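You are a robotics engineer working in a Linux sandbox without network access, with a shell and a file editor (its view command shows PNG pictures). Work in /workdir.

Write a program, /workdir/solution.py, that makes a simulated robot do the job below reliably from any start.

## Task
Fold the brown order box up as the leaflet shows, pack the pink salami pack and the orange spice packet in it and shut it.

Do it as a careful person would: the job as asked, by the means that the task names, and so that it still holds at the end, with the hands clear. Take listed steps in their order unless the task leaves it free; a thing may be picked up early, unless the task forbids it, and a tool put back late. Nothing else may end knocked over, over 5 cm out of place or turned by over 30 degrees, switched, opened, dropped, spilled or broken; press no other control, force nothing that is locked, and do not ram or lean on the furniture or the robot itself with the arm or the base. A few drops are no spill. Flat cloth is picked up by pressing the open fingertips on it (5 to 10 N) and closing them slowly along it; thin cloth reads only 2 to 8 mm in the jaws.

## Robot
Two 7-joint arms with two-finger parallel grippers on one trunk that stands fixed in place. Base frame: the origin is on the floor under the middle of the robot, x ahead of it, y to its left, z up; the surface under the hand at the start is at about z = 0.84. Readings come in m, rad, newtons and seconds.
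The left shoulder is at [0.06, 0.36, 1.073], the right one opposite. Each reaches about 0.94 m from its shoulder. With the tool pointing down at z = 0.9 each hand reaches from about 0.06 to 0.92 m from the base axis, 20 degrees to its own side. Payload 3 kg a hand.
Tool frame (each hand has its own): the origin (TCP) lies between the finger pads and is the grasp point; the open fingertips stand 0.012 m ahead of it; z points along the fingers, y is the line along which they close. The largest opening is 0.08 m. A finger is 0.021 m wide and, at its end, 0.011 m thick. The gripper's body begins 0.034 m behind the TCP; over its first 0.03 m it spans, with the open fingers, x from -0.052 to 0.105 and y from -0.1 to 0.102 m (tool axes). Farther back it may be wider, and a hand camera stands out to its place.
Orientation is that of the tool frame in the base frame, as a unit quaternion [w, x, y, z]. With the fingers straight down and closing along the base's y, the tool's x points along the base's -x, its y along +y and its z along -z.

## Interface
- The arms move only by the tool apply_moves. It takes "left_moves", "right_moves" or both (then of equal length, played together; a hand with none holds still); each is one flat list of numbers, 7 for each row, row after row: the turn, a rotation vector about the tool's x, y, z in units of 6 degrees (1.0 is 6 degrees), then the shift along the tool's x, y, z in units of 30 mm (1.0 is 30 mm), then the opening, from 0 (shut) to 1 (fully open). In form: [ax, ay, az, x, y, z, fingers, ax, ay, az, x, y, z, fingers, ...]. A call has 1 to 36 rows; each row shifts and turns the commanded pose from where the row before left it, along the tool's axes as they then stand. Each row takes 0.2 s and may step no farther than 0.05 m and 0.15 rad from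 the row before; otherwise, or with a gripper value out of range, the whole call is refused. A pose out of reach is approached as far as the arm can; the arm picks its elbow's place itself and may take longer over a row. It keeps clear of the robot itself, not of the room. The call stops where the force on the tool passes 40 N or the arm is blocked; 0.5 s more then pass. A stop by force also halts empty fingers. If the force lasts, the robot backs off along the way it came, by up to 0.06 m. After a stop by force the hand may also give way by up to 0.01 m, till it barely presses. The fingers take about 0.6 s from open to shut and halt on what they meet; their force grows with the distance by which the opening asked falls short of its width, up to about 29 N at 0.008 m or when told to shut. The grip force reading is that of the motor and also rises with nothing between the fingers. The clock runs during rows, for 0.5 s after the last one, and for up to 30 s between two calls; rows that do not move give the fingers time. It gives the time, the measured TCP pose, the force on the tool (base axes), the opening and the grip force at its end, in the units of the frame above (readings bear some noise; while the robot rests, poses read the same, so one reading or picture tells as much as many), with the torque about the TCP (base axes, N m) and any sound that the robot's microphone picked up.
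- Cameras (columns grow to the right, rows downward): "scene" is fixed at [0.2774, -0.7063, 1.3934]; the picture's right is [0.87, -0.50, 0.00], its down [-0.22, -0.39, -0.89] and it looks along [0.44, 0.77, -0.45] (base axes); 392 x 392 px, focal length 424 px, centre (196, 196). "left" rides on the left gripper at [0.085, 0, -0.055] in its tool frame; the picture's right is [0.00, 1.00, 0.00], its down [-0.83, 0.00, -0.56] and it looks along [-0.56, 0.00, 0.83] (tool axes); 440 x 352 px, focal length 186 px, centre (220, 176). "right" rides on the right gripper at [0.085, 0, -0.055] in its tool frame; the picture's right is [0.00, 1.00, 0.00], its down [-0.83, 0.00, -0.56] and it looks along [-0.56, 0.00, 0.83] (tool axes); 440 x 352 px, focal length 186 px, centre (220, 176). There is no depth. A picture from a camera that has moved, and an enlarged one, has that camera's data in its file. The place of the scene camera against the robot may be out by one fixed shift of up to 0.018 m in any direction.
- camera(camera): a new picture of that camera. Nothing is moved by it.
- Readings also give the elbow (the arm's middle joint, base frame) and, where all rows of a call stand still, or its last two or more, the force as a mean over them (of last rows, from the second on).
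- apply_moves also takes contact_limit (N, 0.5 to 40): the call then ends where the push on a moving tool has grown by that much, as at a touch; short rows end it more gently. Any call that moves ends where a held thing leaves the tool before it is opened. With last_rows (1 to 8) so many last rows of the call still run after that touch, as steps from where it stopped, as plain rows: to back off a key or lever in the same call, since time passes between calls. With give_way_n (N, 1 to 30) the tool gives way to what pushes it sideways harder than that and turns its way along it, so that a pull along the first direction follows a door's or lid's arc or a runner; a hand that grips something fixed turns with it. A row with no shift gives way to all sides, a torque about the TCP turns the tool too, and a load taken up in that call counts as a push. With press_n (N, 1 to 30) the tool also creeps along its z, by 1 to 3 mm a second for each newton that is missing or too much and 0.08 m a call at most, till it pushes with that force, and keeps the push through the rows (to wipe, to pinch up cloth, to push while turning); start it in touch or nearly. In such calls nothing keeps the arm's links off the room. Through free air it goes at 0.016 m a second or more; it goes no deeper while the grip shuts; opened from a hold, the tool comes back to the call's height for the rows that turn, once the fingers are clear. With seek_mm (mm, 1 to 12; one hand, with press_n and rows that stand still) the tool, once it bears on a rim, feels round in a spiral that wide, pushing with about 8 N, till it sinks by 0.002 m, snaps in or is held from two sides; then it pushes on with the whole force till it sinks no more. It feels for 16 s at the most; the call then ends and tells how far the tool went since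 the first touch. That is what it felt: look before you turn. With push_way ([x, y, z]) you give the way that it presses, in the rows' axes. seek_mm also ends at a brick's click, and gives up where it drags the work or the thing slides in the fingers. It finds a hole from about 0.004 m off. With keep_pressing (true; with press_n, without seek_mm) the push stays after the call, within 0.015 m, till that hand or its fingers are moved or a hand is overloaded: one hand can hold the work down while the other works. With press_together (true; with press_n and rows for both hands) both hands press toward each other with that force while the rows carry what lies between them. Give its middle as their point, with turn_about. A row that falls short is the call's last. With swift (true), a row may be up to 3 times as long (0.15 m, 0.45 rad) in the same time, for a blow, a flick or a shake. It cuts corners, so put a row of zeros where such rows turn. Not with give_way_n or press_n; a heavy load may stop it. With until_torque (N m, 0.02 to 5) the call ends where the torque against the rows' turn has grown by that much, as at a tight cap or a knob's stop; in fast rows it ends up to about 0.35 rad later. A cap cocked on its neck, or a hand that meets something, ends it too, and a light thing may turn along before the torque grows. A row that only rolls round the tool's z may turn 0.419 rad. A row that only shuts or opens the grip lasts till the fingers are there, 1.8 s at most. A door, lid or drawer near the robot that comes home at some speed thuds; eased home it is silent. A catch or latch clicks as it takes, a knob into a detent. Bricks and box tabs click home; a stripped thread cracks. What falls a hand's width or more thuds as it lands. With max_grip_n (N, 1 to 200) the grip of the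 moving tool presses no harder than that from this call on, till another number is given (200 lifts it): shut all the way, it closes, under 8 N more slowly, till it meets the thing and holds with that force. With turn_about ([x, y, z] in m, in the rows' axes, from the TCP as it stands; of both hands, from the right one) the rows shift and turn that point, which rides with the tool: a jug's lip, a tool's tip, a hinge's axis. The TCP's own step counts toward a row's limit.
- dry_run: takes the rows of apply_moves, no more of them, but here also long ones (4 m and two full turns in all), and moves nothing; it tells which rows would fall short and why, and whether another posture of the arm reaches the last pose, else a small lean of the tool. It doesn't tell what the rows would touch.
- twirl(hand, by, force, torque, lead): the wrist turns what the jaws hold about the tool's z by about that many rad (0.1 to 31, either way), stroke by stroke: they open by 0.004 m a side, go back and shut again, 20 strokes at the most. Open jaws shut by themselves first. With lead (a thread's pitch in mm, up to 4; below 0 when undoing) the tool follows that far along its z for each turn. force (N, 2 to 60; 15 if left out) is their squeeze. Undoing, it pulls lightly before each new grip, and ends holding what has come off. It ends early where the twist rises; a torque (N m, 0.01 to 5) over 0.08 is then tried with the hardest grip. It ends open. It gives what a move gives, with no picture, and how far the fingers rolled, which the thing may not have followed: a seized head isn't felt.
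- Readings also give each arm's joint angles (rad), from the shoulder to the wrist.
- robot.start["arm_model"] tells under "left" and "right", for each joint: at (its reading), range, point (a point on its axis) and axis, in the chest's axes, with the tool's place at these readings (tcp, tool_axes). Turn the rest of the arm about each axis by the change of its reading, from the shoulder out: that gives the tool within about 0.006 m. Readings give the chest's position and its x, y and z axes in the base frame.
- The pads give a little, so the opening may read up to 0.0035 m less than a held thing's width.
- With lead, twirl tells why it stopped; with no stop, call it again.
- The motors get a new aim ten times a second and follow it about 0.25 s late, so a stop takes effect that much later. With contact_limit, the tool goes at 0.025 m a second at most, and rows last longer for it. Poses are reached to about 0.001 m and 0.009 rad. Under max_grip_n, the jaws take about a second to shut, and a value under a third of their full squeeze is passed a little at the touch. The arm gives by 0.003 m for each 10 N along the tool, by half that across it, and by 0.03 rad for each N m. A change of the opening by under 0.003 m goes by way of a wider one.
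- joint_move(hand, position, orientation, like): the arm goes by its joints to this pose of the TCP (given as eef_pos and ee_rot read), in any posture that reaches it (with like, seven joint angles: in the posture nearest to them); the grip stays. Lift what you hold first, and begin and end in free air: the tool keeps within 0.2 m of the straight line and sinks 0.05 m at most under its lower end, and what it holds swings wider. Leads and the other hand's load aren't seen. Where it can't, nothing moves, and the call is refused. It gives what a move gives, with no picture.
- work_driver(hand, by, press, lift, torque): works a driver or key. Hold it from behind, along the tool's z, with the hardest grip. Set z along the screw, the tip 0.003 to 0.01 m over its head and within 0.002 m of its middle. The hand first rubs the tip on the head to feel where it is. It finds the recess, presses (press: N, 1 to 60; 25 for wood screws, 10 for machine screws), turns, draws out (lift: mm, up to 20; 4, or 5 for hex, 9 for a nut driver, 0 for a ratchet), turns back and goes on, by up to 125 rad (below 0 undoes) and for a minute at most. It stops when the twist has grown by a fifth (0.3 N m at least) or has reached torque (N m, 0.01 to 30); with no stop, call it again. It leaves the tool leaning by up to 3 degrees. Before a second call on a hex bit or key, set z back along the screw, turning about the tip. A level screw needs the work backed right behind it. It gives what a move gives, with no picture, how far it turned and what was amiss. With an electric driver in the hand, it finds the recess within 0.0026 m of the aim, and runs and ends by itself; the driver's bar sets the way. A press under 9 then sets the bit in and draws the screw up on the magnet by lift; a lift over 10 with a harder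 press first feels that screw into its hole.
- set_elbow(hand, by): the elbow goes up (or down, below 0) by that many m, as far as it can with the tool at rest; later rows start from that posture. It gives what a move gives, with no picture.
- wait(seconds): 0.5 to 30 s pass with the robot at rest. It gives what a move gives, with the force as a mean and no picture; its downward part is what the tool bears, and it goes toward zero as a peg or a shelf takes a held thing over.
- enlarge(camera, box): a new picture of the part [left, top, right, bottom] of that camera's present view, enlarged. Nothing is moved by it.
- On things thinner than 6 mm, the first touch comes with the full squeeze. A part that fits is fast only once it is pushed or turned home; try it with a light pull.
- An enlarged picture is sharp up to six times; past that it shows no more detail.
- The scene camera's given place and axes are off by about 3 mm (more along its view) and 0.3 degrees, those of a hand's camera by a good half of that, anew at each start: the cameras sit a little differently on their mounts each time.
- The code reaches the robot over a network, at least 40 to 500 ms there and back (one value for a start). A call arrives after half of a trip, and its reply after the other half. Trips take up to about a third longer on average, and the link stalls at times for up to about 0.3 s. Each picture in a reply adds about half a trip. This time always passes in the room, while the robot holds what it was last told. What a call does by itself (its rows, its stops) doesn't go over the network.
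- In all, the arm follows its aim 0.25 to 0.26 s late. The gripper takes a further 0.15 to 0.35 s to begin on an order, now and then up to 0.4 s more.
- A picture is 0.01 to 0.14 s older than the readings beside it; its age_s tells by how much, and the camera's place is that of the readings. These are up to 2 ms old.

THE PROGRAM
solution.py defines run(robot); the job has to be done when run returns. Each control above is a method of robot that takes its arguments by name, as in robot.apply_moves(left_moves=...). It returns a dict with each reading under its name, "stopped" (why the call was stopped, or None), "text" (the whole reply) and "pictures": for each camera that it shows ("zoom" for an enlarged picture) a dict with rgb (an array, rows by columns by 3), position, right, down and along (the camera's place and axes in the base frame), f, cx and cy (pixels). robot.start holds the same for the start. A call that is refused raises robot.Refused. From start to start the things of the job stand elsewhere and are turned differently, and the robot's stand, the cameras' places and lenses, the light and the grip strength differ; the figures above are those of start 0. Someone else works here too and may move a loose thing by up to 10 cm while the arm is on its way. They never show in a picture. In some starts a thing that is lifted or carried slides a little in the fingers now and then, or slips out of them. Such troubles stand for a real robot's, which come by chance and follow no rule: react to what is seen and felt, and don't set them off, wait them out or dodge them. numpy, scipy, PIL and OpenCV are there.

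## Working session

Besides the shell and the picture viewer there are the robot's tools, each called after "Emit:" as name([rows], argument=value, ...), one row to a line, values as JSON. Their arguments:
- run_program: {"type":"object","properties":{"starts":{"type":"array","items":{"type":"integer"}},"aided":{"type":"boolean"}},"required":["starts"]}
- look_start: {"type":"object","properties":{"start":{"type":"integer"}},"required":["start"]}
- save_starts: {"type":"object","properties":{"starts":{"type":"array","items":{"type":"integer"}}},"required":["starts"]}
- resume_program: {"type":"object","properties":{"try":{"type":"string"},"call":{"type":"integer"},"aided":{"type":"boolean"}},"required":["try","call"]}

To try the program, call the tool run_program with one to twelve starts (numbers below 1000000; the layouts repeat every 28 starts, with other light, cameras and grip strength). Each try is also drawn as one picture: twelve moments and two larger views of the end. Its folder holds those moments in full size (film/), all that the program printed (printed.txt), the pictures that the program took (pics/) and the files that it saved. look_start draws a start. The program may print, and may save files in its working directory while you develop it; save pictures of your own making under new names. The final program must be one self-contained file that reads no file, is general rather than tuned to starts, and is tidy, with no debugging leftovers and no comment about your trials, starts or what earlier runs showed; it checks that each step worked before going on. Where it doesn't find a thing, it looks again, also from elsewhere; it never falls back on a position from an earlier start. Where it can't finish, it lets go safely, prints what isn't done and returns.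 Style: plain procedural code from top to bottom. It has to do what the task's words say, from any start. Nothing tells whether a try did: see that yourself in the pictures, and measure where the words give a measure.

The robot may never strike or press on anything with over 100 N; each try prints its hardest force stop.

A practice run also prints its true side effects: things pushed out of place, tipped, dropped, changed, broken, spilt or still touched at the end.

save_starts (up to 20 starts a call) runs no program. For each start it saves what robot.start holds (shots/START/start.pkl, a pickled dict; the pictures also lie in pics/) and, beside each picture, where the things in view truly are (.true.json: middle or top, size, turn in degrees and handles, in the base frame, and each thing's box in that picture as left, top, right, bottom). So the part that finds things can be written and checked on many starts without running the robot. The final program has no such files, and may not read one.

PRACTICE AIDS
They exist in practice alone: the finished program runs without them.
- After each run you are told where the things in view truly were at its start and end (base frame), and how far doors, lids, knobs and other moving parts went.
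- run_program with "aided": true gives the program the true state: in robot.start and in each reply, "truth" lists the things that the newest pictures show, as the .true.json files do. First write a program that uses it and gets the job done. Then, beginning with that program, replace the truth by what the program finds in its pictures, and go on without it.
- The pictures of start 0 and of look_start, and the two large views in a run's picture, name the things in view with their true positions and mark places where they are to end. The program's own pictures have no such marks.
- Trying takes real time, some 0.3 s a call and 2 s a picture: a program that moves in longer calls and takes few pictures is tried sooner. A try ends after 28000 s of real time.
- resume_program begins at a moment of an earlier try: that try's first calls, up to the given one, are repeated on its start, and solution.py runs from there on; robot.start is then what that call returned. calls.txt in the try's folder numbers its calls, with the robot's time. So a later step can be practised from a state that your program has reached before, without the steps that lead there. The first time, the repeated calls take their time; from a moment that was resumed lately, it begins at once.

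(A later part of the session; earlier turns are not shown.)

View /workdir/tmp/a.png

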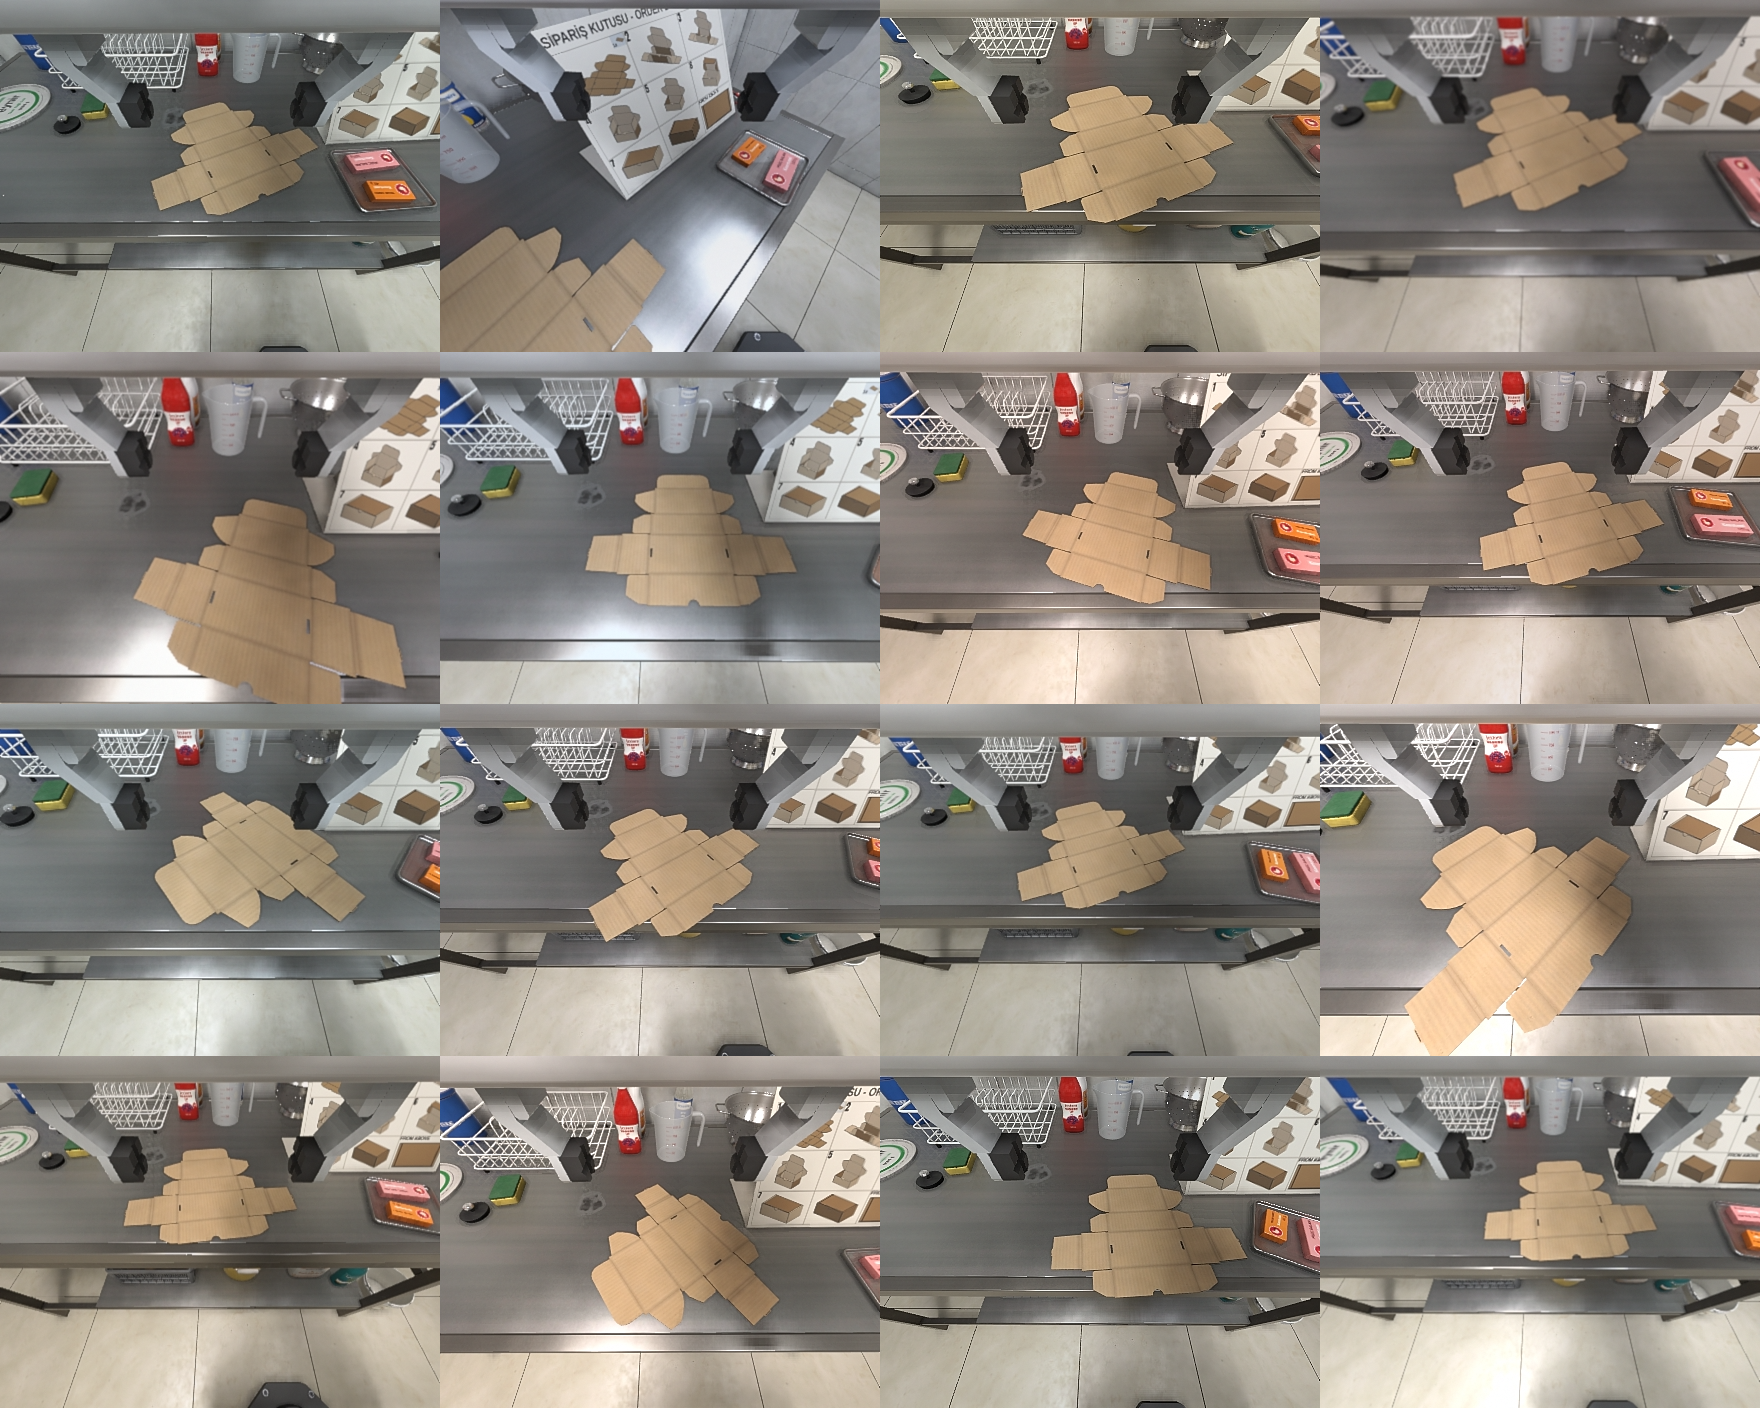

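View /workdir/tmp/b.png

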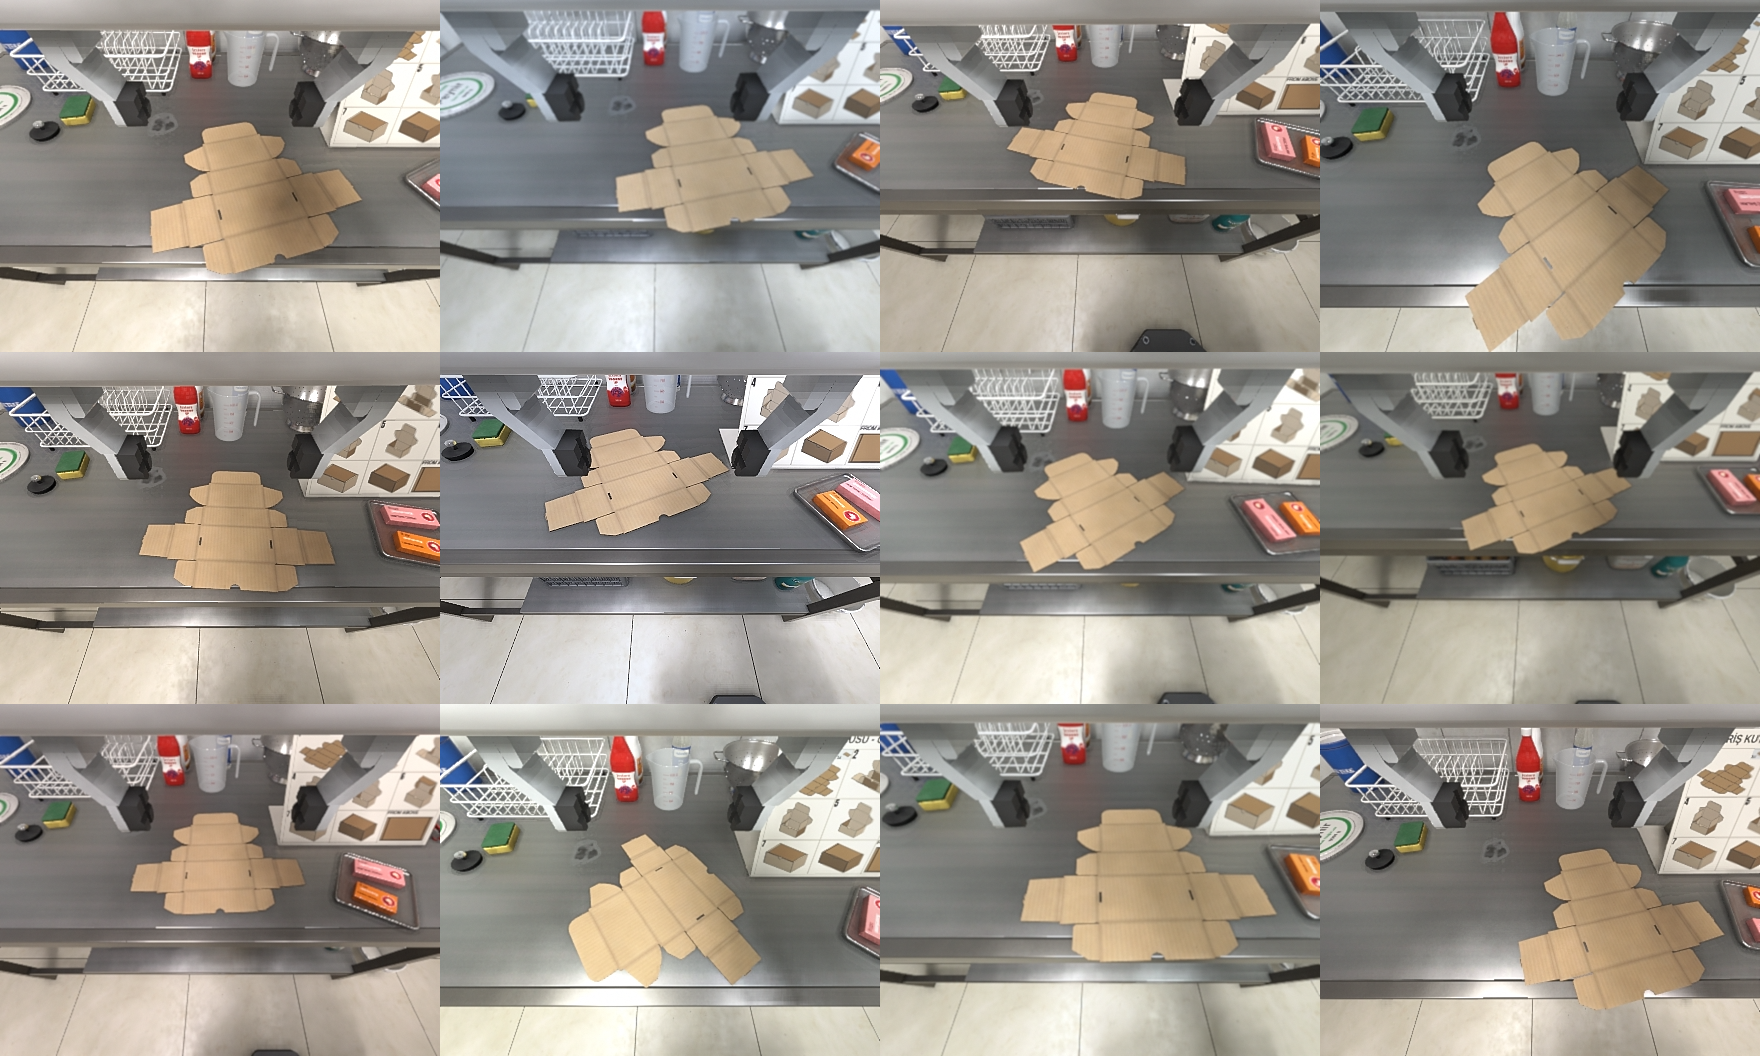

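```bash
cd /workdir; mkdir -p dev; cat > dev/lib0.py <<'E'
import numpy as np, cv2, time, pickle
from scipy.spatial.transform import Rotation as Rot
np.set_printoptions(precision=4, suppress=True, linewidth=160)
S = {}
def note(r):
    for h in ('left','right'):
        if h+'_eef_pos' in r:
            q=r[h+'_ee_rot']
            S[h]=dict(p=np.array(r[h+'_eef_pos']),R=Rot.from_quat([q[1],q[2],q[3],q[0]]).as_matrix(),w=r[h+'_gripper_width'],f=np.array(r[h+'_ft_force']))
    return r
def rows_to(p,R,p1,R1,g,step=0.03,turn=0.12,n=None):
    rv=Rot.from_matrix(R.T@R1).as_rotvec()
    if n is None: n=int(max(1,np.ceil(np.linalg.norm(p1-p)/step),np.ceil(np.linalg.norm(rv)/turn)))
    out=[];Rc=R.copy()
    for i in range(n):
        d=Rc.T@((p1-p)/n)
        out.append(list(rv/n/np.radians(6))+list(d/0.03)+[g])
        Rc=Rc@Rot.from_rotvec(rv/n).as_matrix()
    return out
def go(robot,h,p1,R1,g,**k):
    rows=rows_to(S[h]['p'],S[h]['R'],np.array(p1,float),R1,g)
    for i in range(0,len(rows),36):
        r=note(robot.apply_moves(**{h+'_moves':[float(x) for row in rows[i:i+36] for x in row]},**k))
    return r
DOWN=np.array([[-1.,0,0],[0,1,0],[0,0,-1]])
def Rz(a): return Rot.from_euler('z',a,degrees=True).as_matrix()
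def Ry(a): return Rot.from_euler('y',a,degrees=True).as_matrix()
def Rx(a): return Rot.from_euler('x',a,degrees=True).as_matrix()
E
cat dev/lib0.py > solution.py; cat >> solution.py <<'E'
def run(robot):
    note(robot.start)
    t=time.time()
    r=go(robot,'right',[0.66,-0.19,1.12],Ry(-15)@DOWN,1.0); print(r['text'], list(r['pictures']), time.time()-t, list(r))
    r=robot.camera(camera='right'); print(r['text'],time.time()-t)
    for b in ([60,70,220,190],[220,70,380,190],[60,150,220,280],[220,150,380,280]):
        r=robot.enlarge(camera='right',box=b); print(r['text'],r['pictures']['zoom']['rgb'].shape,time.time()-t)
    r=go(robot,'left',[0.72,0.27,1.10],Ry(30)@DOWN,1.0); print(r['text'], list(r['pictures']), time.time()-t)
    r=robot.camera(camera='left')
    r=robot.enlarge(camera='left',box=[60,30,380,286])
    r=robot.enlarge(camera='scene',box=[150,50,290,190])
    r=go(robot,'right',[0.66,-0.19,1.12],Rz(60)@DOWN,0.0)
    r=robot.wait(seconds=1); print(r['text'])
    r=robot.enlarge(camera='scene',box=[160,60,320,220])
    r=robot.camera(camera='right')
E
```

```text
(no output)
```

Emit:
run_program(starts=[0], aided=true)

```text
start 0: the program ran to its end; ended at 9 s after 14 calls; force stops 0; side effects: none; picture: runs/003_start0/film.png
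truly, at the start (base frame, m): brown order box middle [0.689, 0.246, 0.841], turned -65.0 degrees; pink salami pack middle [0.683, -0.071, 0.853], turned 98.0 degrees; brown order box inside top [0.693, 0.248, 0.843], turned -65.0 degrees; orange spice packet middle [0.601, -0.073, 0.852], turned 89.0 degrees; brown order box left front ear middle [0.577, 0.31, 0.841], turned to -0.0 degrees (shut 90.0, open 0.0); order box leaflet middle [0.859, -0.193, 0.973], turned -87.0 degrees; small steel tray middle [0.643, -0.075, 0.846], turned 94.0 degrees; brown order box front wall middle [0.62, 0.214, 0.841], turned to 0.0 degrees (shut 90.0, open 0.0); brown order box left outer wall middle [0.64, 0.354, 0.841], turned to -0.0 degrees (shut 90.0, open 0.0); brown order box left wall top middle [0.625, 0.385, 0.841], turned to -0.0 degrees (shut 90.0, open 0.0); brown order box left inner wall middle [0.612, 0.415, 0.841], turned to -0.0 degrees (shut 90.0, open 0.0); brown order box left back ear middle [0.714, 0.373, 0.841], turned to 0.0 degrees (shut 90.0, open 0.0); brown order box right front ear middle [0.665, 0.119, 0.841], turned to -0.0 degrees (shut 90.0, open 0.0); brown order box back wall middle [0.759, 0.278, 0.841], turned to -0.0 degrees (shut 90.0, open 0.0); brown order box right inner wall middle [0.767, 0.077, 0.841], turned to -0.0 degrees (shut 90.0, open 0.0); brown order box right outer wall middle [0.739, 0.138, 0.841], turned to -0.0 degrees (shut 90.0, open 0.0)
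truly, at the end (base frame, m): brown order box middle [0.689, 0.246, 0.841], turned -65.0 degrees; pink salami pack middle [0.683, -0.071, 0.853], turned 98.0 degrees; brown order box inside top [0.693, 0.248, 0.843], turned -65.0 degrees; orange spice packet middle [0.601, -0.073, 0.852], turned 89.0 degrees; brown order box back wall middle [0.759, 0.278, 0.841], turned to -0.0 degrees (shut 90.0, open 0.0); order box leaflet middle [0.859, -0.193, 0.973], turned -87.0 degrees; brown order box left back ear middle [0.714, 0.373, 0.841], turned to 0.0 degrees (shut 90.0, open 0.0); brown order box front wall middle [0.62, 0.214, 0.841], turned to 0.0 degrees (shut 90.0, open 0.0); brown order box left outer wall middle [0.64, 0.354, 0.841], turned to -0.0 degrees (shut 90.0, open 0.0); brown order box lid middle [0.828, 0.31, 0.841], turned to -0.0 degrees (shut 90.0, open 0.0); brown order box right back ear middle [0.802, 0.182, 0.841], turned to 0.0 degrees (shut 90.0, open 0.0); brown order box right outer wall middle [0.739, 0.138, 0.841], turned to -0.0 degrees (shut 90.0, open 0.0); brown order box left front ear middle [0.577, 0.31, 0.841], turned to -0.0 degrees (shut 90.0, open 0.0); brown order box left wall top middle [0.625, 0.385, 0.841], turned to -0.0 degrees (shut 90.0, open 0.0); small steel tray middle [0.643, -0.075, 0.846], turned 94.0 degrees; brown order box left lid wing middle [0.786, 0.399, 0.841], turned to 0.0 degrees (shut 90.0, open 0.0)
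truly, parts that move: brown order box left front ear turns from 90 (shut) to 0 (open) degrees: -0 at the start, -0 to -0 on the way, -0 at the end; brown order box front wall turns from 90 (shut) to 0 (open) degrees: 0 at the start, 0 to 0 on the way, 0 at the end; brown order box left outer wall turns from 90 (shut) to 0 (open) degrees: -0 at the start, -0 to -0 on the way, -0 at the end; brown order box left wall top turns from 90 (shut) to 0 (open) degrees: -0 at the start, -0 to -0 on the way, -0 at the end; brown order box left inner wall turns from 90 (shut) to 0 (open) degrees: -0 at the start, -0 to -0 on the way, -0 at the end; brown order box left back ear turns from 90 (shut) to 0 (open) degrees: 0 at the start, 0 to 0 on the way, 0 at the end; brown order box right front ear turns from 90 (shut) to 0 (open) degrees: -0 at the start, -0 to -0 on the way, -0 at the end; brown order box back wall turns from 90 (shut) to 0 (open) degrees: -0 at the start, -0 to -0 on the way, -0 at the end
t_eef_pos', 'left_ee_rot', 'left_ft_force', 'left_wrist_torque', 'left_gripper_width', 'left_grasp_force', 'left_joint angles', 'left_elbow', 'right_eef_pos', 'right_ee_rot', 'right_ft_force', 'right_wrist_torque', 'right_gripper_width', 'right_grasp_force', 'right_joint angles', 'right_elbow', "right joints allow a turn about the tool's z of", 'chest position', 'chest axes', 'truth', 'pictures']
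taken 2.4487972259521484
2.75 times; it has an f, cx and cy of its own (352, 440, 3) 3.2974557876586914
2.75 times; it has an f, cx and cy of its own (352, 440, 3) 4.0567004680633545
2.71 times; it has an f, cx and cy of its own (352, 440, 3) 4.751315355300903
2.71 times; it has an f, cx and cy of its own (352, 440, 3) 5.617326021194458
clock: 4.7
left_eef_pos: [0.7074, 0.2694, 1.1027]
left_ee_rot: [-0.243, -0.001, 0.97, 0.001]
left_ft_force: [0.6, -0.4, 0.1]
left_wrist_torque: [0.0, 0.0, 0.02]
left_gripper_width: 0.08
left_grasp_force: 0.1
left_joint angles: [0.087, 0.911, 0.086, 0.552, 0.007, 2.168, 0.161]
left_elbow: [0.3572, 0.3282, 1.2015]
left hand out of reach, approached as far as the arm can: row 9 (row 9: the arm is stretched; short by 0.013 m and 0.035 rad)
right_eef_pos: [0.6593, -0.1903, 1.12]
right_ee_rot: [0.13, 0.0, 0.992, -0.001]
right_ft_force: [0.4, 0.0, -0.6]
right_wrist_torque: [0.02, 0.03, 0.02]
right_gripper_width: 0.0797
right_grasp_force: 0.0
right_joint angles: [0.251, 0.066, 0.042, 1.932, -0.099, 0.897, 0.344]
right_elbow: [0.1601, -0.3327, 1.3817]
left joints allow a turn about the tool's z of: [3.84, -1.92]
chest position: [0.0001, -0.0, 1.0729]
chest axes: [[1.0, 0.0, 0.0001], [0.0, 1.0, 0.0], [-0.0001, 0.0, 1.0]] [] 9.051208019256592
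clock: 9.0
left_eef_pos: [0.7075, 0.2695, 1.1026]
left_ee_rot: [-0.243, -0.001, 0.97, 0.0]
left_ft_force: [-0.1, -0.1, 0.3]
left_mean force: [0.16, 0.08, -0.19]
left_wrist_torque: [-0.01, -0.03, 0.04]
left_gripper_width: 0.08
left_grasp_force: 0.0
left_joint angles: [0.087, 0.909, 0.086, 0.552, 0.009, 2.168, 0.161]
left_elbow: [0.3572, 0.3282, 1.2015]
right_eef_pos: [0.6605, -0.1894, 1.1203]
right_ee_rot: [0.0, -0.499, 0.867, 0.001]
right_ft_force: [-0.5, -0.5, -0.2]
right_mean force: [-0.12, -0.11, 0.15]
right_wrist_torque: [-0.01, 0.03, -0.03]
right_gripper_width: 0.0
right_grasp_force: 20.3
right_joint angles: [0.188, 0.208, 0.096, 1.672, -0.019, 1.262, -0.756]
right_elbow: [0.2019, -0.3258, 1.3662]
chest position: [0.0001, -0.0, 1.0729]
chest axes: [[1.0, 0.0, 0.0], [0.0, 1.0, 0.0], [0.0, 0.0, 1.0]]
```

```bash
cd /workdir; ls -R runs/003_start0; cat runs/003_start0/calls.txt; head -c 1500 runs/003_start0/printed.txt; cat > dev/mont.py <<'E'
import sys
from PIL import Image
# mont.py out cols scale rot files...
out,cols,sc,rot=sys.argv[1],int(sys.argv[2]),float(sys.argv[3]),int(sys.argv[4])
ims=[Image.open(f).convert('RGB').rotate(rot if ('scene' not in f) else 0) for f in sys.argv[5:]]
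w=int(max(i.width for i in ims)*sc);h=int(max(i.height for i in ims)*sc)
W=Image.new('RGB',(w*cols,h*((len(ims)+cols-1)//cols)))
for k,i in enumerate(ims): W.paste(i.resize((int(i.width*sc),int(i.height*sc)),Image.LANCZOS),(w*(k%cols),h*(k//cols)))
W.save(out)
E
```

```text
runs/003_start0:
calls.txt
film
film.png
pics
printed.txt
solution.py

runs/003_start0/film:
00_0s.png
01_0s.png
02_0s.png
03_7s.png
04_7s.png
05_7s.png
06_7s.png
07_7s.png
08_7s.png
09_9s.png
10_9s.png
11_9s.png

runs/003_start0/pics:
000_left.json
000_left.png
000_right.json
000_right.png
000_scene.json
000_scene.png
002_right.json
002_right.png
003_zoom.json
003_zoom.png
004_zoom.json
004_zoom.png
005_zoom.json
005_zoom.png
006_zoom.json
006_zoom.png
008_left.json
008_left.png
009_zoom.json
009_zoom.png
010_zoom.json
010_zoom.png
014_zoom.json
014_zoom.png
015_right.json
015_right.png
1 1.2 s apply_moves
2 1.3 s camera
3 1.4 s enlarge
4 1.5 s enlarge
5 1.6 s enlarge
6 1.8 s enlarge
7 4.7 s apply_moves
8 4.7 s camera
9 4.9 s enlarge
10 5.0 s enlarge
11 7.4 s apply_moves
12 9.0 s wait
13 9.1 s enlarge
14 9.2 s camera
clock: 1.2
left_eef_pos: [0.4861, 0.2948, 1.1529]
left_ee_rot: [0.0, 0.0, 1.0, 0.0]
left_ft_force: [-0.1, -0.1, -0.3]
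left_wrist_torque: [-0.02, 0.01, 0.01]
left_gripper_width: 0.08
left_grasp_force: 0.1
left_joint angles: [0.054, -0.403, 0.084, 2.276, 0.035, 1.269, 0.122]
left_elbow: [0.0095, 0.3554, 1.3934]
right_eef_pos: [0.6591, -0.1904, 1.1205]
right_ee_rot: [0.129, -0.001, 0.992, 0.0]
right_ft_force: [-1.7, 0.4, 0.5]
right_wrist_torque: [-0.01, -0.07, 0.0]
right_gripper_width: 0.0797
right_grasp_force: 0.1
right_joint angles: [0.251, 0.065, 0.042, 1.932, -0.098, 0.899, 0.342]
right_elbow: [0.1601, -0.3327, 1.3817]
right joints allow a turn about the tool's z of: [1.745, -4.014]
chest position: [0.0, 0.0001, 1.0729]
chest axes: [[1.0, 0.0, 0.0001], [0.0, 1.0, -0.0001], [-0.0001, 0.0001, 1.0]] [] 1.3084239959716797 ['stopped', 'text', 'clock', 'left_eef_pos', 'left_ee_rot', 'left_ft_force', 'left_wrist_torque', 'left_gripper_width', 'left_grasp_force', 'left_joint angles', 'left_elbow', 'right_eef_pos', 'right_ee_rot', 'right_ft_force', 'right_wrist_torque', 'right_gripper_width', 'right_grasp_force', 'right_joint angles', 'right_elbow', "right joints allow a turn about the tool's z of", 'chest position', 'chest axes', 'truth', 'pictures']
taken 2.4487972259521484
2.75 times; it has an f, cx and cy of its own (352, 440, 3) 3.2974557876586914
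2.75 times; it has an f, cx and cy of its own (352, 440, 3) 4.0567004680633545
2.71 times; it has an f, cx and cy of its own (352, 4
```

```bash
cd /workdir; P=runs/003_start0/pics; python3 dev/mont.py tmp/a.png 2 1.8 180 $P/006_zoom.png $P/005_zoom.png $P/004_zoom.png $P/003_zoom.png; python3 dev/mont.py tmp/b.png 2 1.8 0 $P/009_zoom.png $P/010_zoom.png $P/014_zoom.png $P/015_right.png
```

```text
(no output)
```

View /workdir/tmp/a.png

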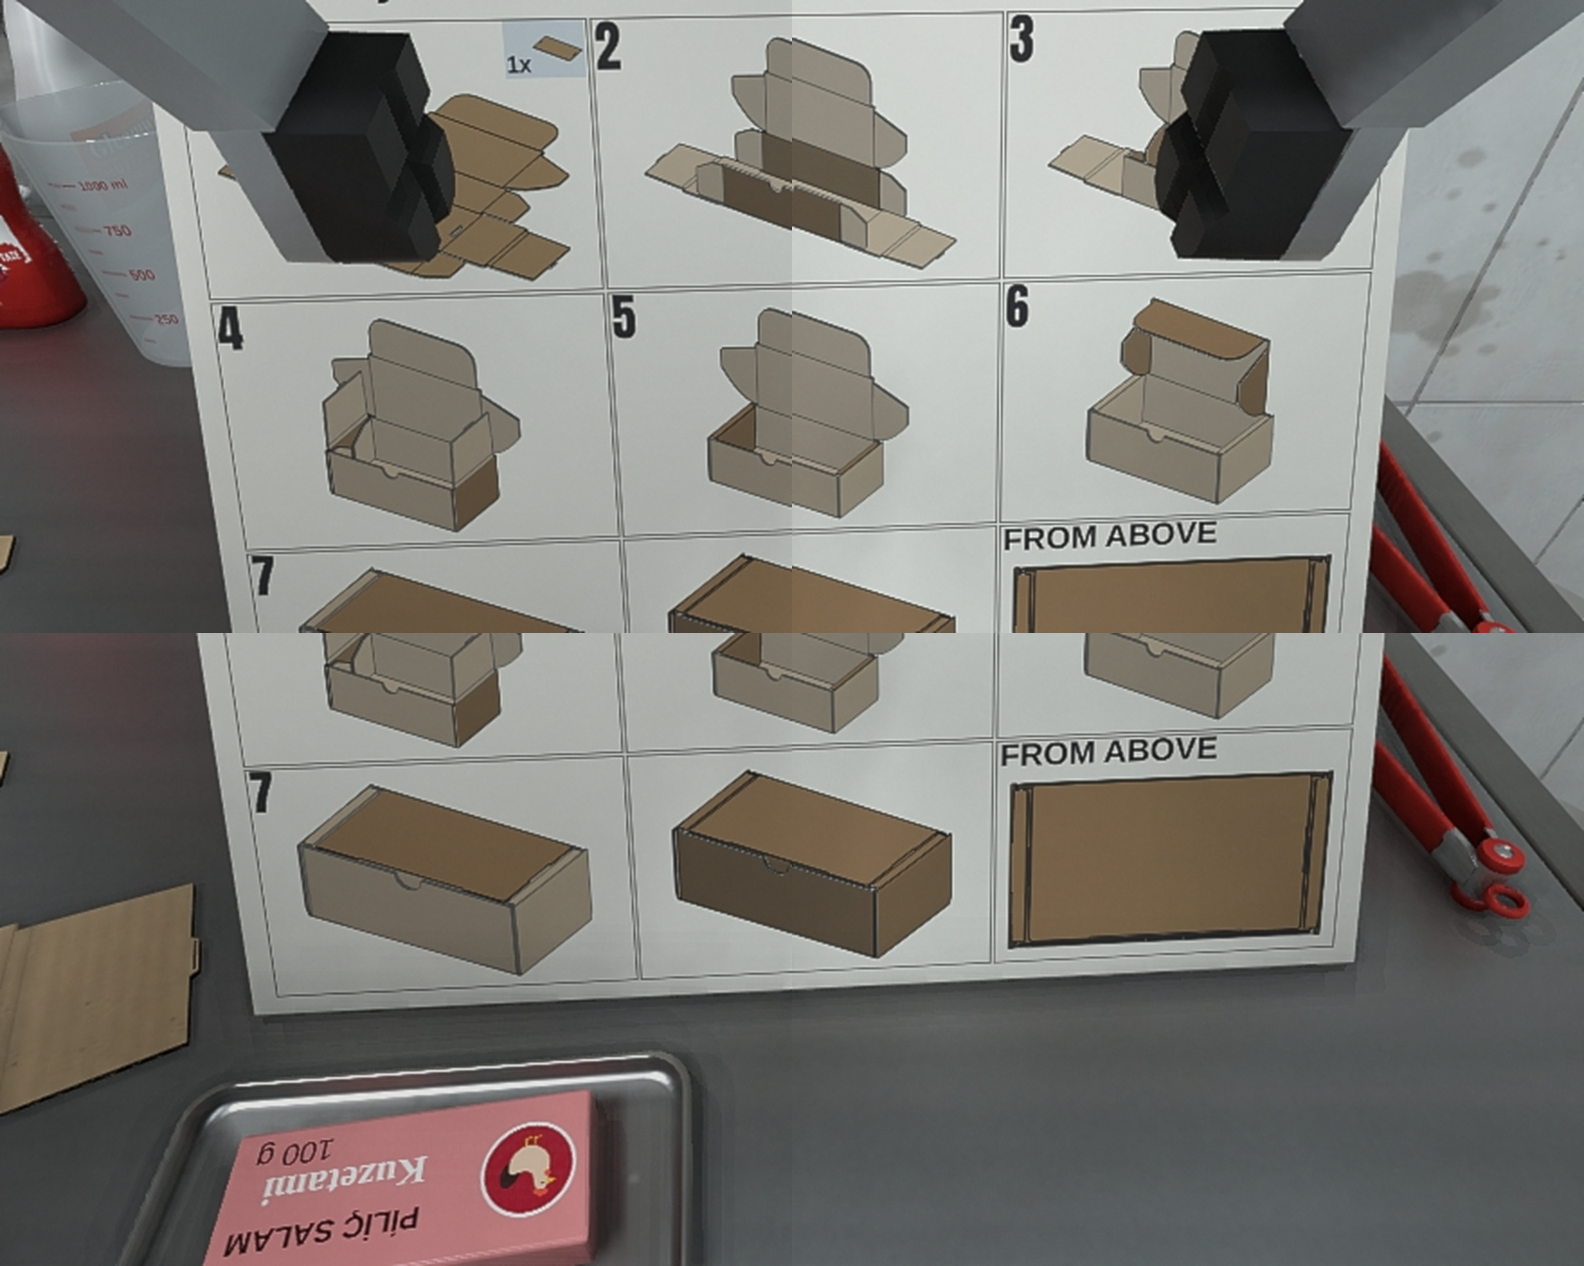

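View /workdir/tmp/b.png

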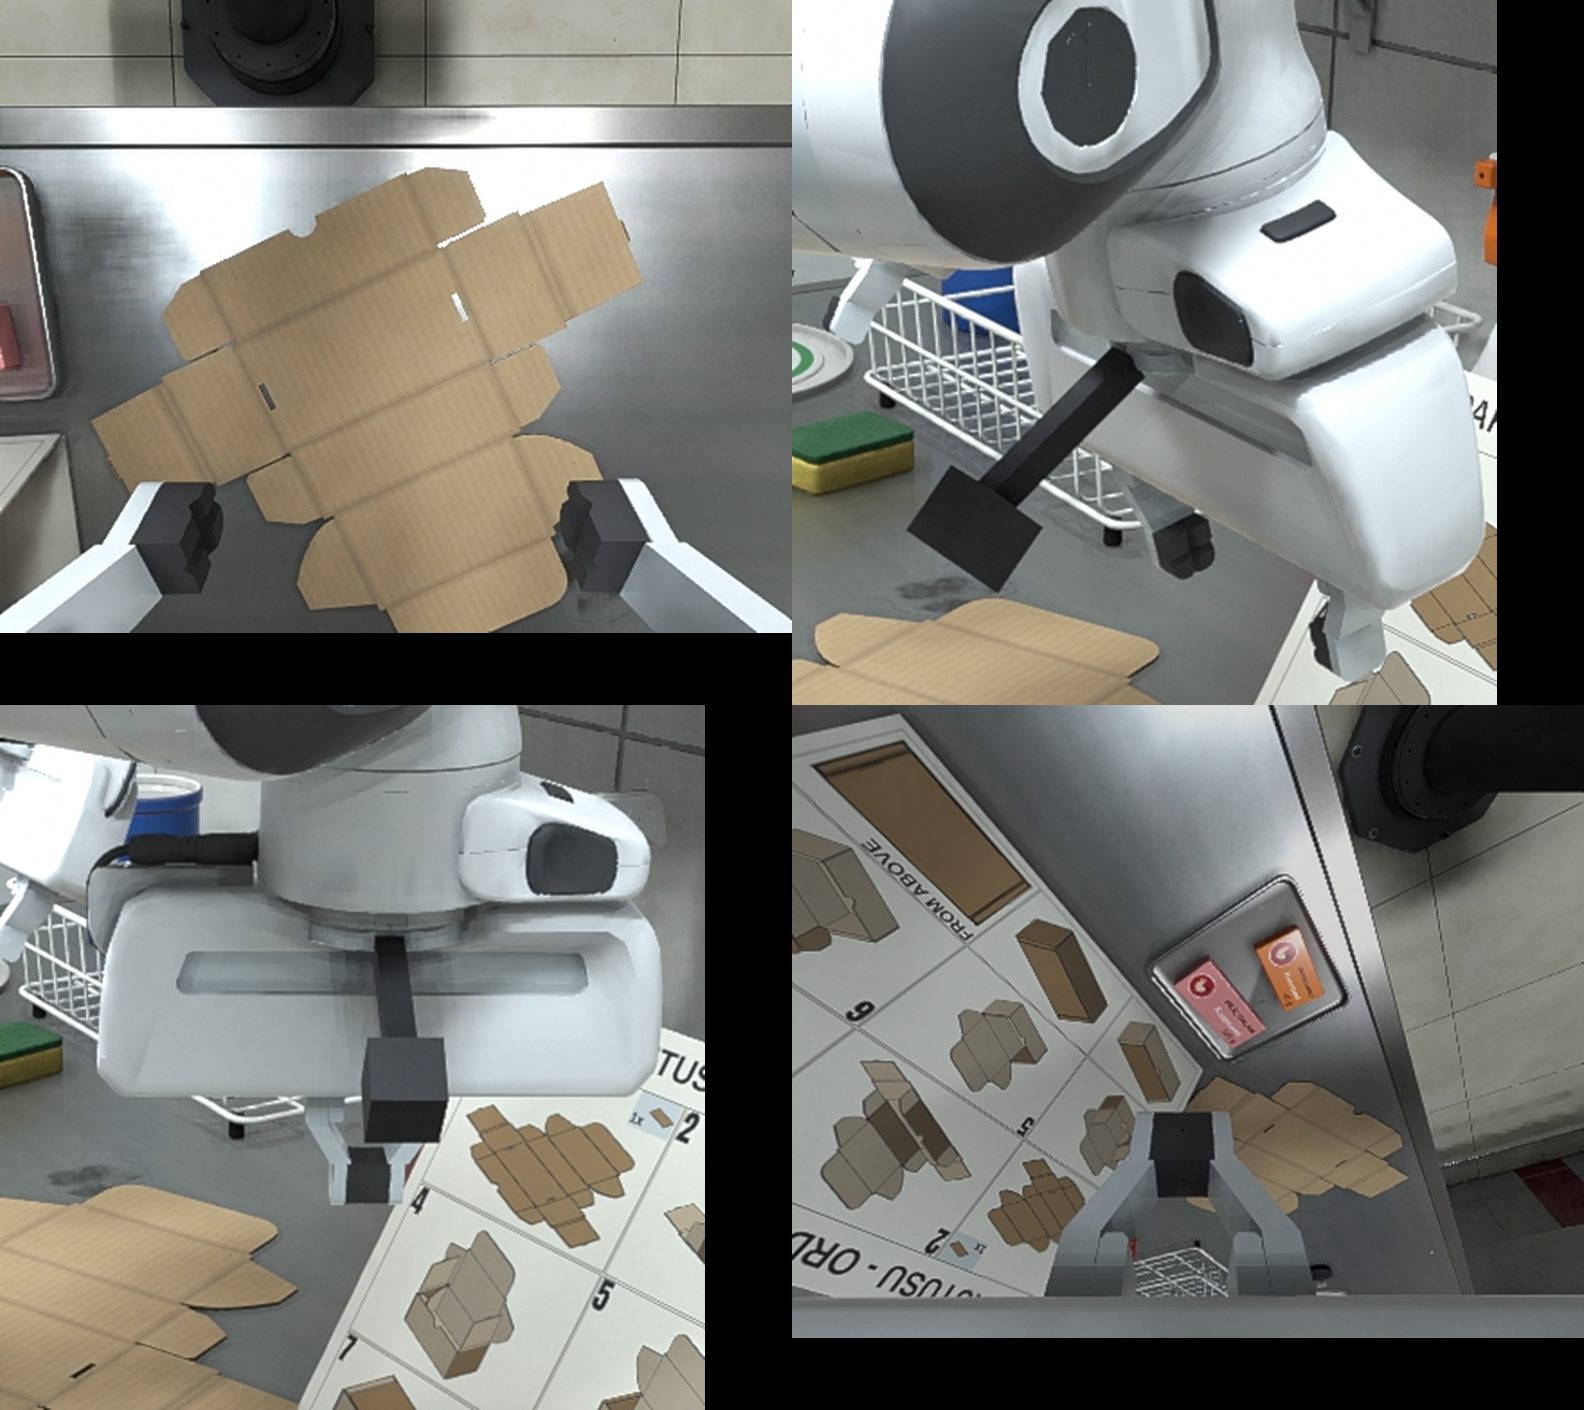

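```bash
cd /workdir
cat > dev/lib0.py <<'E'
import numpy as np, cv2, time, pickle
from scipy.spatial.transform import Rotation as Rot
np.set_printoptions(precision=1, suppress=True, linewidth=200)
S = {}; TR={}
B = dict(c=np.array([0,0,0.84]),R=np.eye(3))
PIV={'front wall':(0,-46.4),'back wall':(0,46.4),'left outer wall':(-88.3,0),'right outer wall':(88.3,0)}
def Rz(a): return Rot.from_euler('z',a,degrees=True).as_matrix()
def Ry(a): return Rot.from_euler('y',a,degrees=True).as_matrix()
def Rx(a): return Rot.from_euler('x',a,degrees=True).as_matrix()
DOWN=np.array([[-1.,0,0],[0,1,0],[0,0,-1]])
def note(r):
    for h in ('left','right'):
        if h+'_eef_pos' in r:
            q=r[h+'_ee_rot']
            S[h]=dict(p=np.array(r[h+'_eef_pos']),R=Rot.from_quat([q[1],q[2],q[3],q[0]]).as_matrix(),w=r[h+'_gripper_width'],f=np.array(r.get(h+'_mean force',r[h+'_ft_force'])),g=S.get(h,{}).get('g',r[h+'_gripper_width']/0.08),q=r[h+'_joint angles'],gf=r[h+'_grasp_force'])
    if 'truth' in r:
        tt=r['truth']
        tt=tt['things'] if isinstance(tt,dict) else tt
        for t in TR.values(): t['old']=True
        for t in tt: TR[t['name'].replace('brown order box ','')]=t
    S['r']=r
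    return r
def true_frame(setit=True):
    b=TR['brown order box']; c=np.array(b['centre']); a=b['yaw']
    P=[];Q=[]
    for n,l in PIV.items():
        if n in TR and not TR[n].get('old'): P.append(l);Q.append(TR[n]['pivot'][:2])
    if len(P):
        Q=np.array(Q)-(np.array(P)/1000)@Rz(a)[:2,:2].T
        c[:2]=(Q.sum(0)+c[:2])/(len(P)+1)
    c[2]=0.84
    if setit: B['c']=c;B['R']=Rz(a)
    return c,a
def W(u,v,z): return B['c']+B['R']@np.array([u,v,z])/1000
def L(p): return (p-B['c'])@B['R']*1000
SH=lambda n:''.join(w[0] for w in n.split()).upper() if n not in('left wall top','right wall top') else n[0].upper()+'WT'
def angs():
    s=' '.join(f"{SH(n)}={t['now']:.0f}" for n,t in sorted(TR.items()) if 'now' in t and not t.get('old') and abs(t['now'])>0.6)
    b=TR.get('brown order box')
    if b and not b.get('old'): s+=f" | box {L(np.array(b['centre']))} yaw {b['yaw']} tilt {b.get('tilt')}"
    return s
def tip(h): return S[h]['p']+S[h]['R'][:,2]*0.012
def show(tag,hs=('left','right')):
    r=S['r']
    ex=[l for l in r['text'].split('\n') if not l.startswith(('left_','right_','chest','clock','taken')) and 'joints allow' not in l]
    print(f"{tag} t={r.get('clock')}",*[f"{h[0].upper()} tip{L(tip(h))} F{S[h]['f']@B['R']} w{S[h]['w']*1000:.1f}" for h in hs],r['stopped'] or '',*ex,'|',angs())
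def pose(u,v,z,Rl,g,off=(0,0,12)):
    """tool point off (mm, tool axes) at box place u,v,z; Rl tool axes in the box frame"""
    R=B['R']@Rl
    return (W(u,v,z)-R@np.array(off)/1000,R,g)
def line(a,b,step=0.03,turn=0.12,n=None):
    rv=Rot.from_matrix(a[1].T@b[1]).as_rotvec()
    if n is None: n=int(max(1,np.ceil(np.linalg.norm(b[0]-a[0])/step),np.ceil(np.linalg.norm(rv)/turn)))
    return [(a[0]+(b[0]-a[0])*k/n,a[1]@Rot.from_rotvec(rv*k/n).as_matrix(),b[2]) for k in range(1,n+1)]
def here(h): return (S[h]['p'],S[h]['R'],S[h]['g'])
def path(h,ways,**k):
    out=[];a=here(h)
    for b in ways: out+=line(a,b,**k);a=b
    return out
def rows(a,ps):
    out=[]
    for b in ps:
        out+=list(Rot.from_matrix(a[1].T@b[1]).as_rotvec()/np.radians(6))+list(a[1].T@(b[0]-a[0])/0.03)+[min(1,max(0,b[2]))];a=b
    return [float(x) for x in out]
def play(robot,left=None,right=None,**k):
    P={h:list(p) for h,p in (('left',left),('right',right)) if p}
    n=max(len(p) for p in P.values())
    for p in P.values(): p+=[p[-1]]*(n-len(p))
    for i in range(0,n,36):
        r=robot.apply_moves(**{h+'_moves':rows(here(h) if i==0 else p[i-1],p[i:i+36]) for h,p in P.items()},**k)
        for h,p in P.items(): S[h]['g']=p[i:i+36][-1][2]
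        note(r)
        if r['stopped']: break
    return r
def go(robot,h,*ways,step=0.03,turn=0.12,n=None,**k):
    return play(robot,**{h:path(h,ways,step=step,turn=turn,n=n)},**k)
def shift(h,du,dv,dz,g=None):
    return (S[h]['p']+B['R']@np.array([du,dv,dz])/1000,S[h]['R'],S[h]['g'] if g is None else g)
def look(robot,c='scene'): return note(robot.camera(camera=c))
def zoom(robot,c,p,half=0.15):
    pic=LAST.get(c) if c=='scene' else None
    if pic is None: pic=LAST[c]=robot.camera(camera=c)['pictures'][c]
    d=p-pic['position'];z=d@pic['along'];x=pic['cx']+pic['f']*(d@pic['right'])/z;y=pic['cy']+pic['f']*(d@pic['down'])/z;s=pic['f']*half/z
    H,Wd=pic['rgb'].shape[:2]
    return note(robot.enlarge(camera=c,box=[int(max(0,x-s)),int(max(0,y-s)),int(min(Wd,x+s)),int(min(H,y+s))]))
LAST={}
def tool(az,lean=0,side=0):
    """fingers down, camera side toward azimuth az (box frame); lean: hand tips toward the camera side (deg); side: tips about tool x"""
    return Rz(az)@np.diag([1.,-1,-1])@Ry(-lean)@Rx(side) if True else None
E
cat > dev/e.py <<'E'
def run(robot):
    note(robot.start); print(type(robot.start['truth'])); true_frame(); print(B)
    T=tool(-90)
    play(robot,left=path('left',[pose(-232,0,30,T,0)]),right=path('right',[pose(120,0,30,T,0)])); show('above')
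    go(robot,'right',pose(120,0,-5,T,0),contact_limit=3,step=0.004); show('touch R')
    go(robot,'right',here('right'),here('right'),here('right'),press_n=10,keep_pressing=True); show('press R')
    go(robot,'left',pose(-232,0,-5,T,0),contact_limit=3,step=0.004); show('touch L')
    go(robot,'left',shift('left',0,0,-2),n=2); show('down2')
    for i in range(3):
        go(robot,'left',here('left'),n=3); show('zero')
    go(robot,'left',pose(-232,0,3,T,0),n=3); show('up')
    go(robot,'left',pose(-232,0,0.8,T,0),n=3); show('set')
    go(robot,'left',pose(-215,0,0.8,T,0),contact_limit=3,step=0.002); show('edge')
    zoom(robot,'scene',W(-200,0,0),0.08);show('z')
    for i in range(8):
        play(robot,left=line(here('left'),shift('left',0.2*(i+1),0,3),n=3),press_n=3,push_way=list(S['left']['R'].T@B['R'][:,0])); show('lift')
    zoom(robot,'scene',W(-200,0,0),0.08);show('z')
    look(robot,'left')
E
cat dev/lib0.py dev/e.py > solution.py
```

```text
(no output)
```

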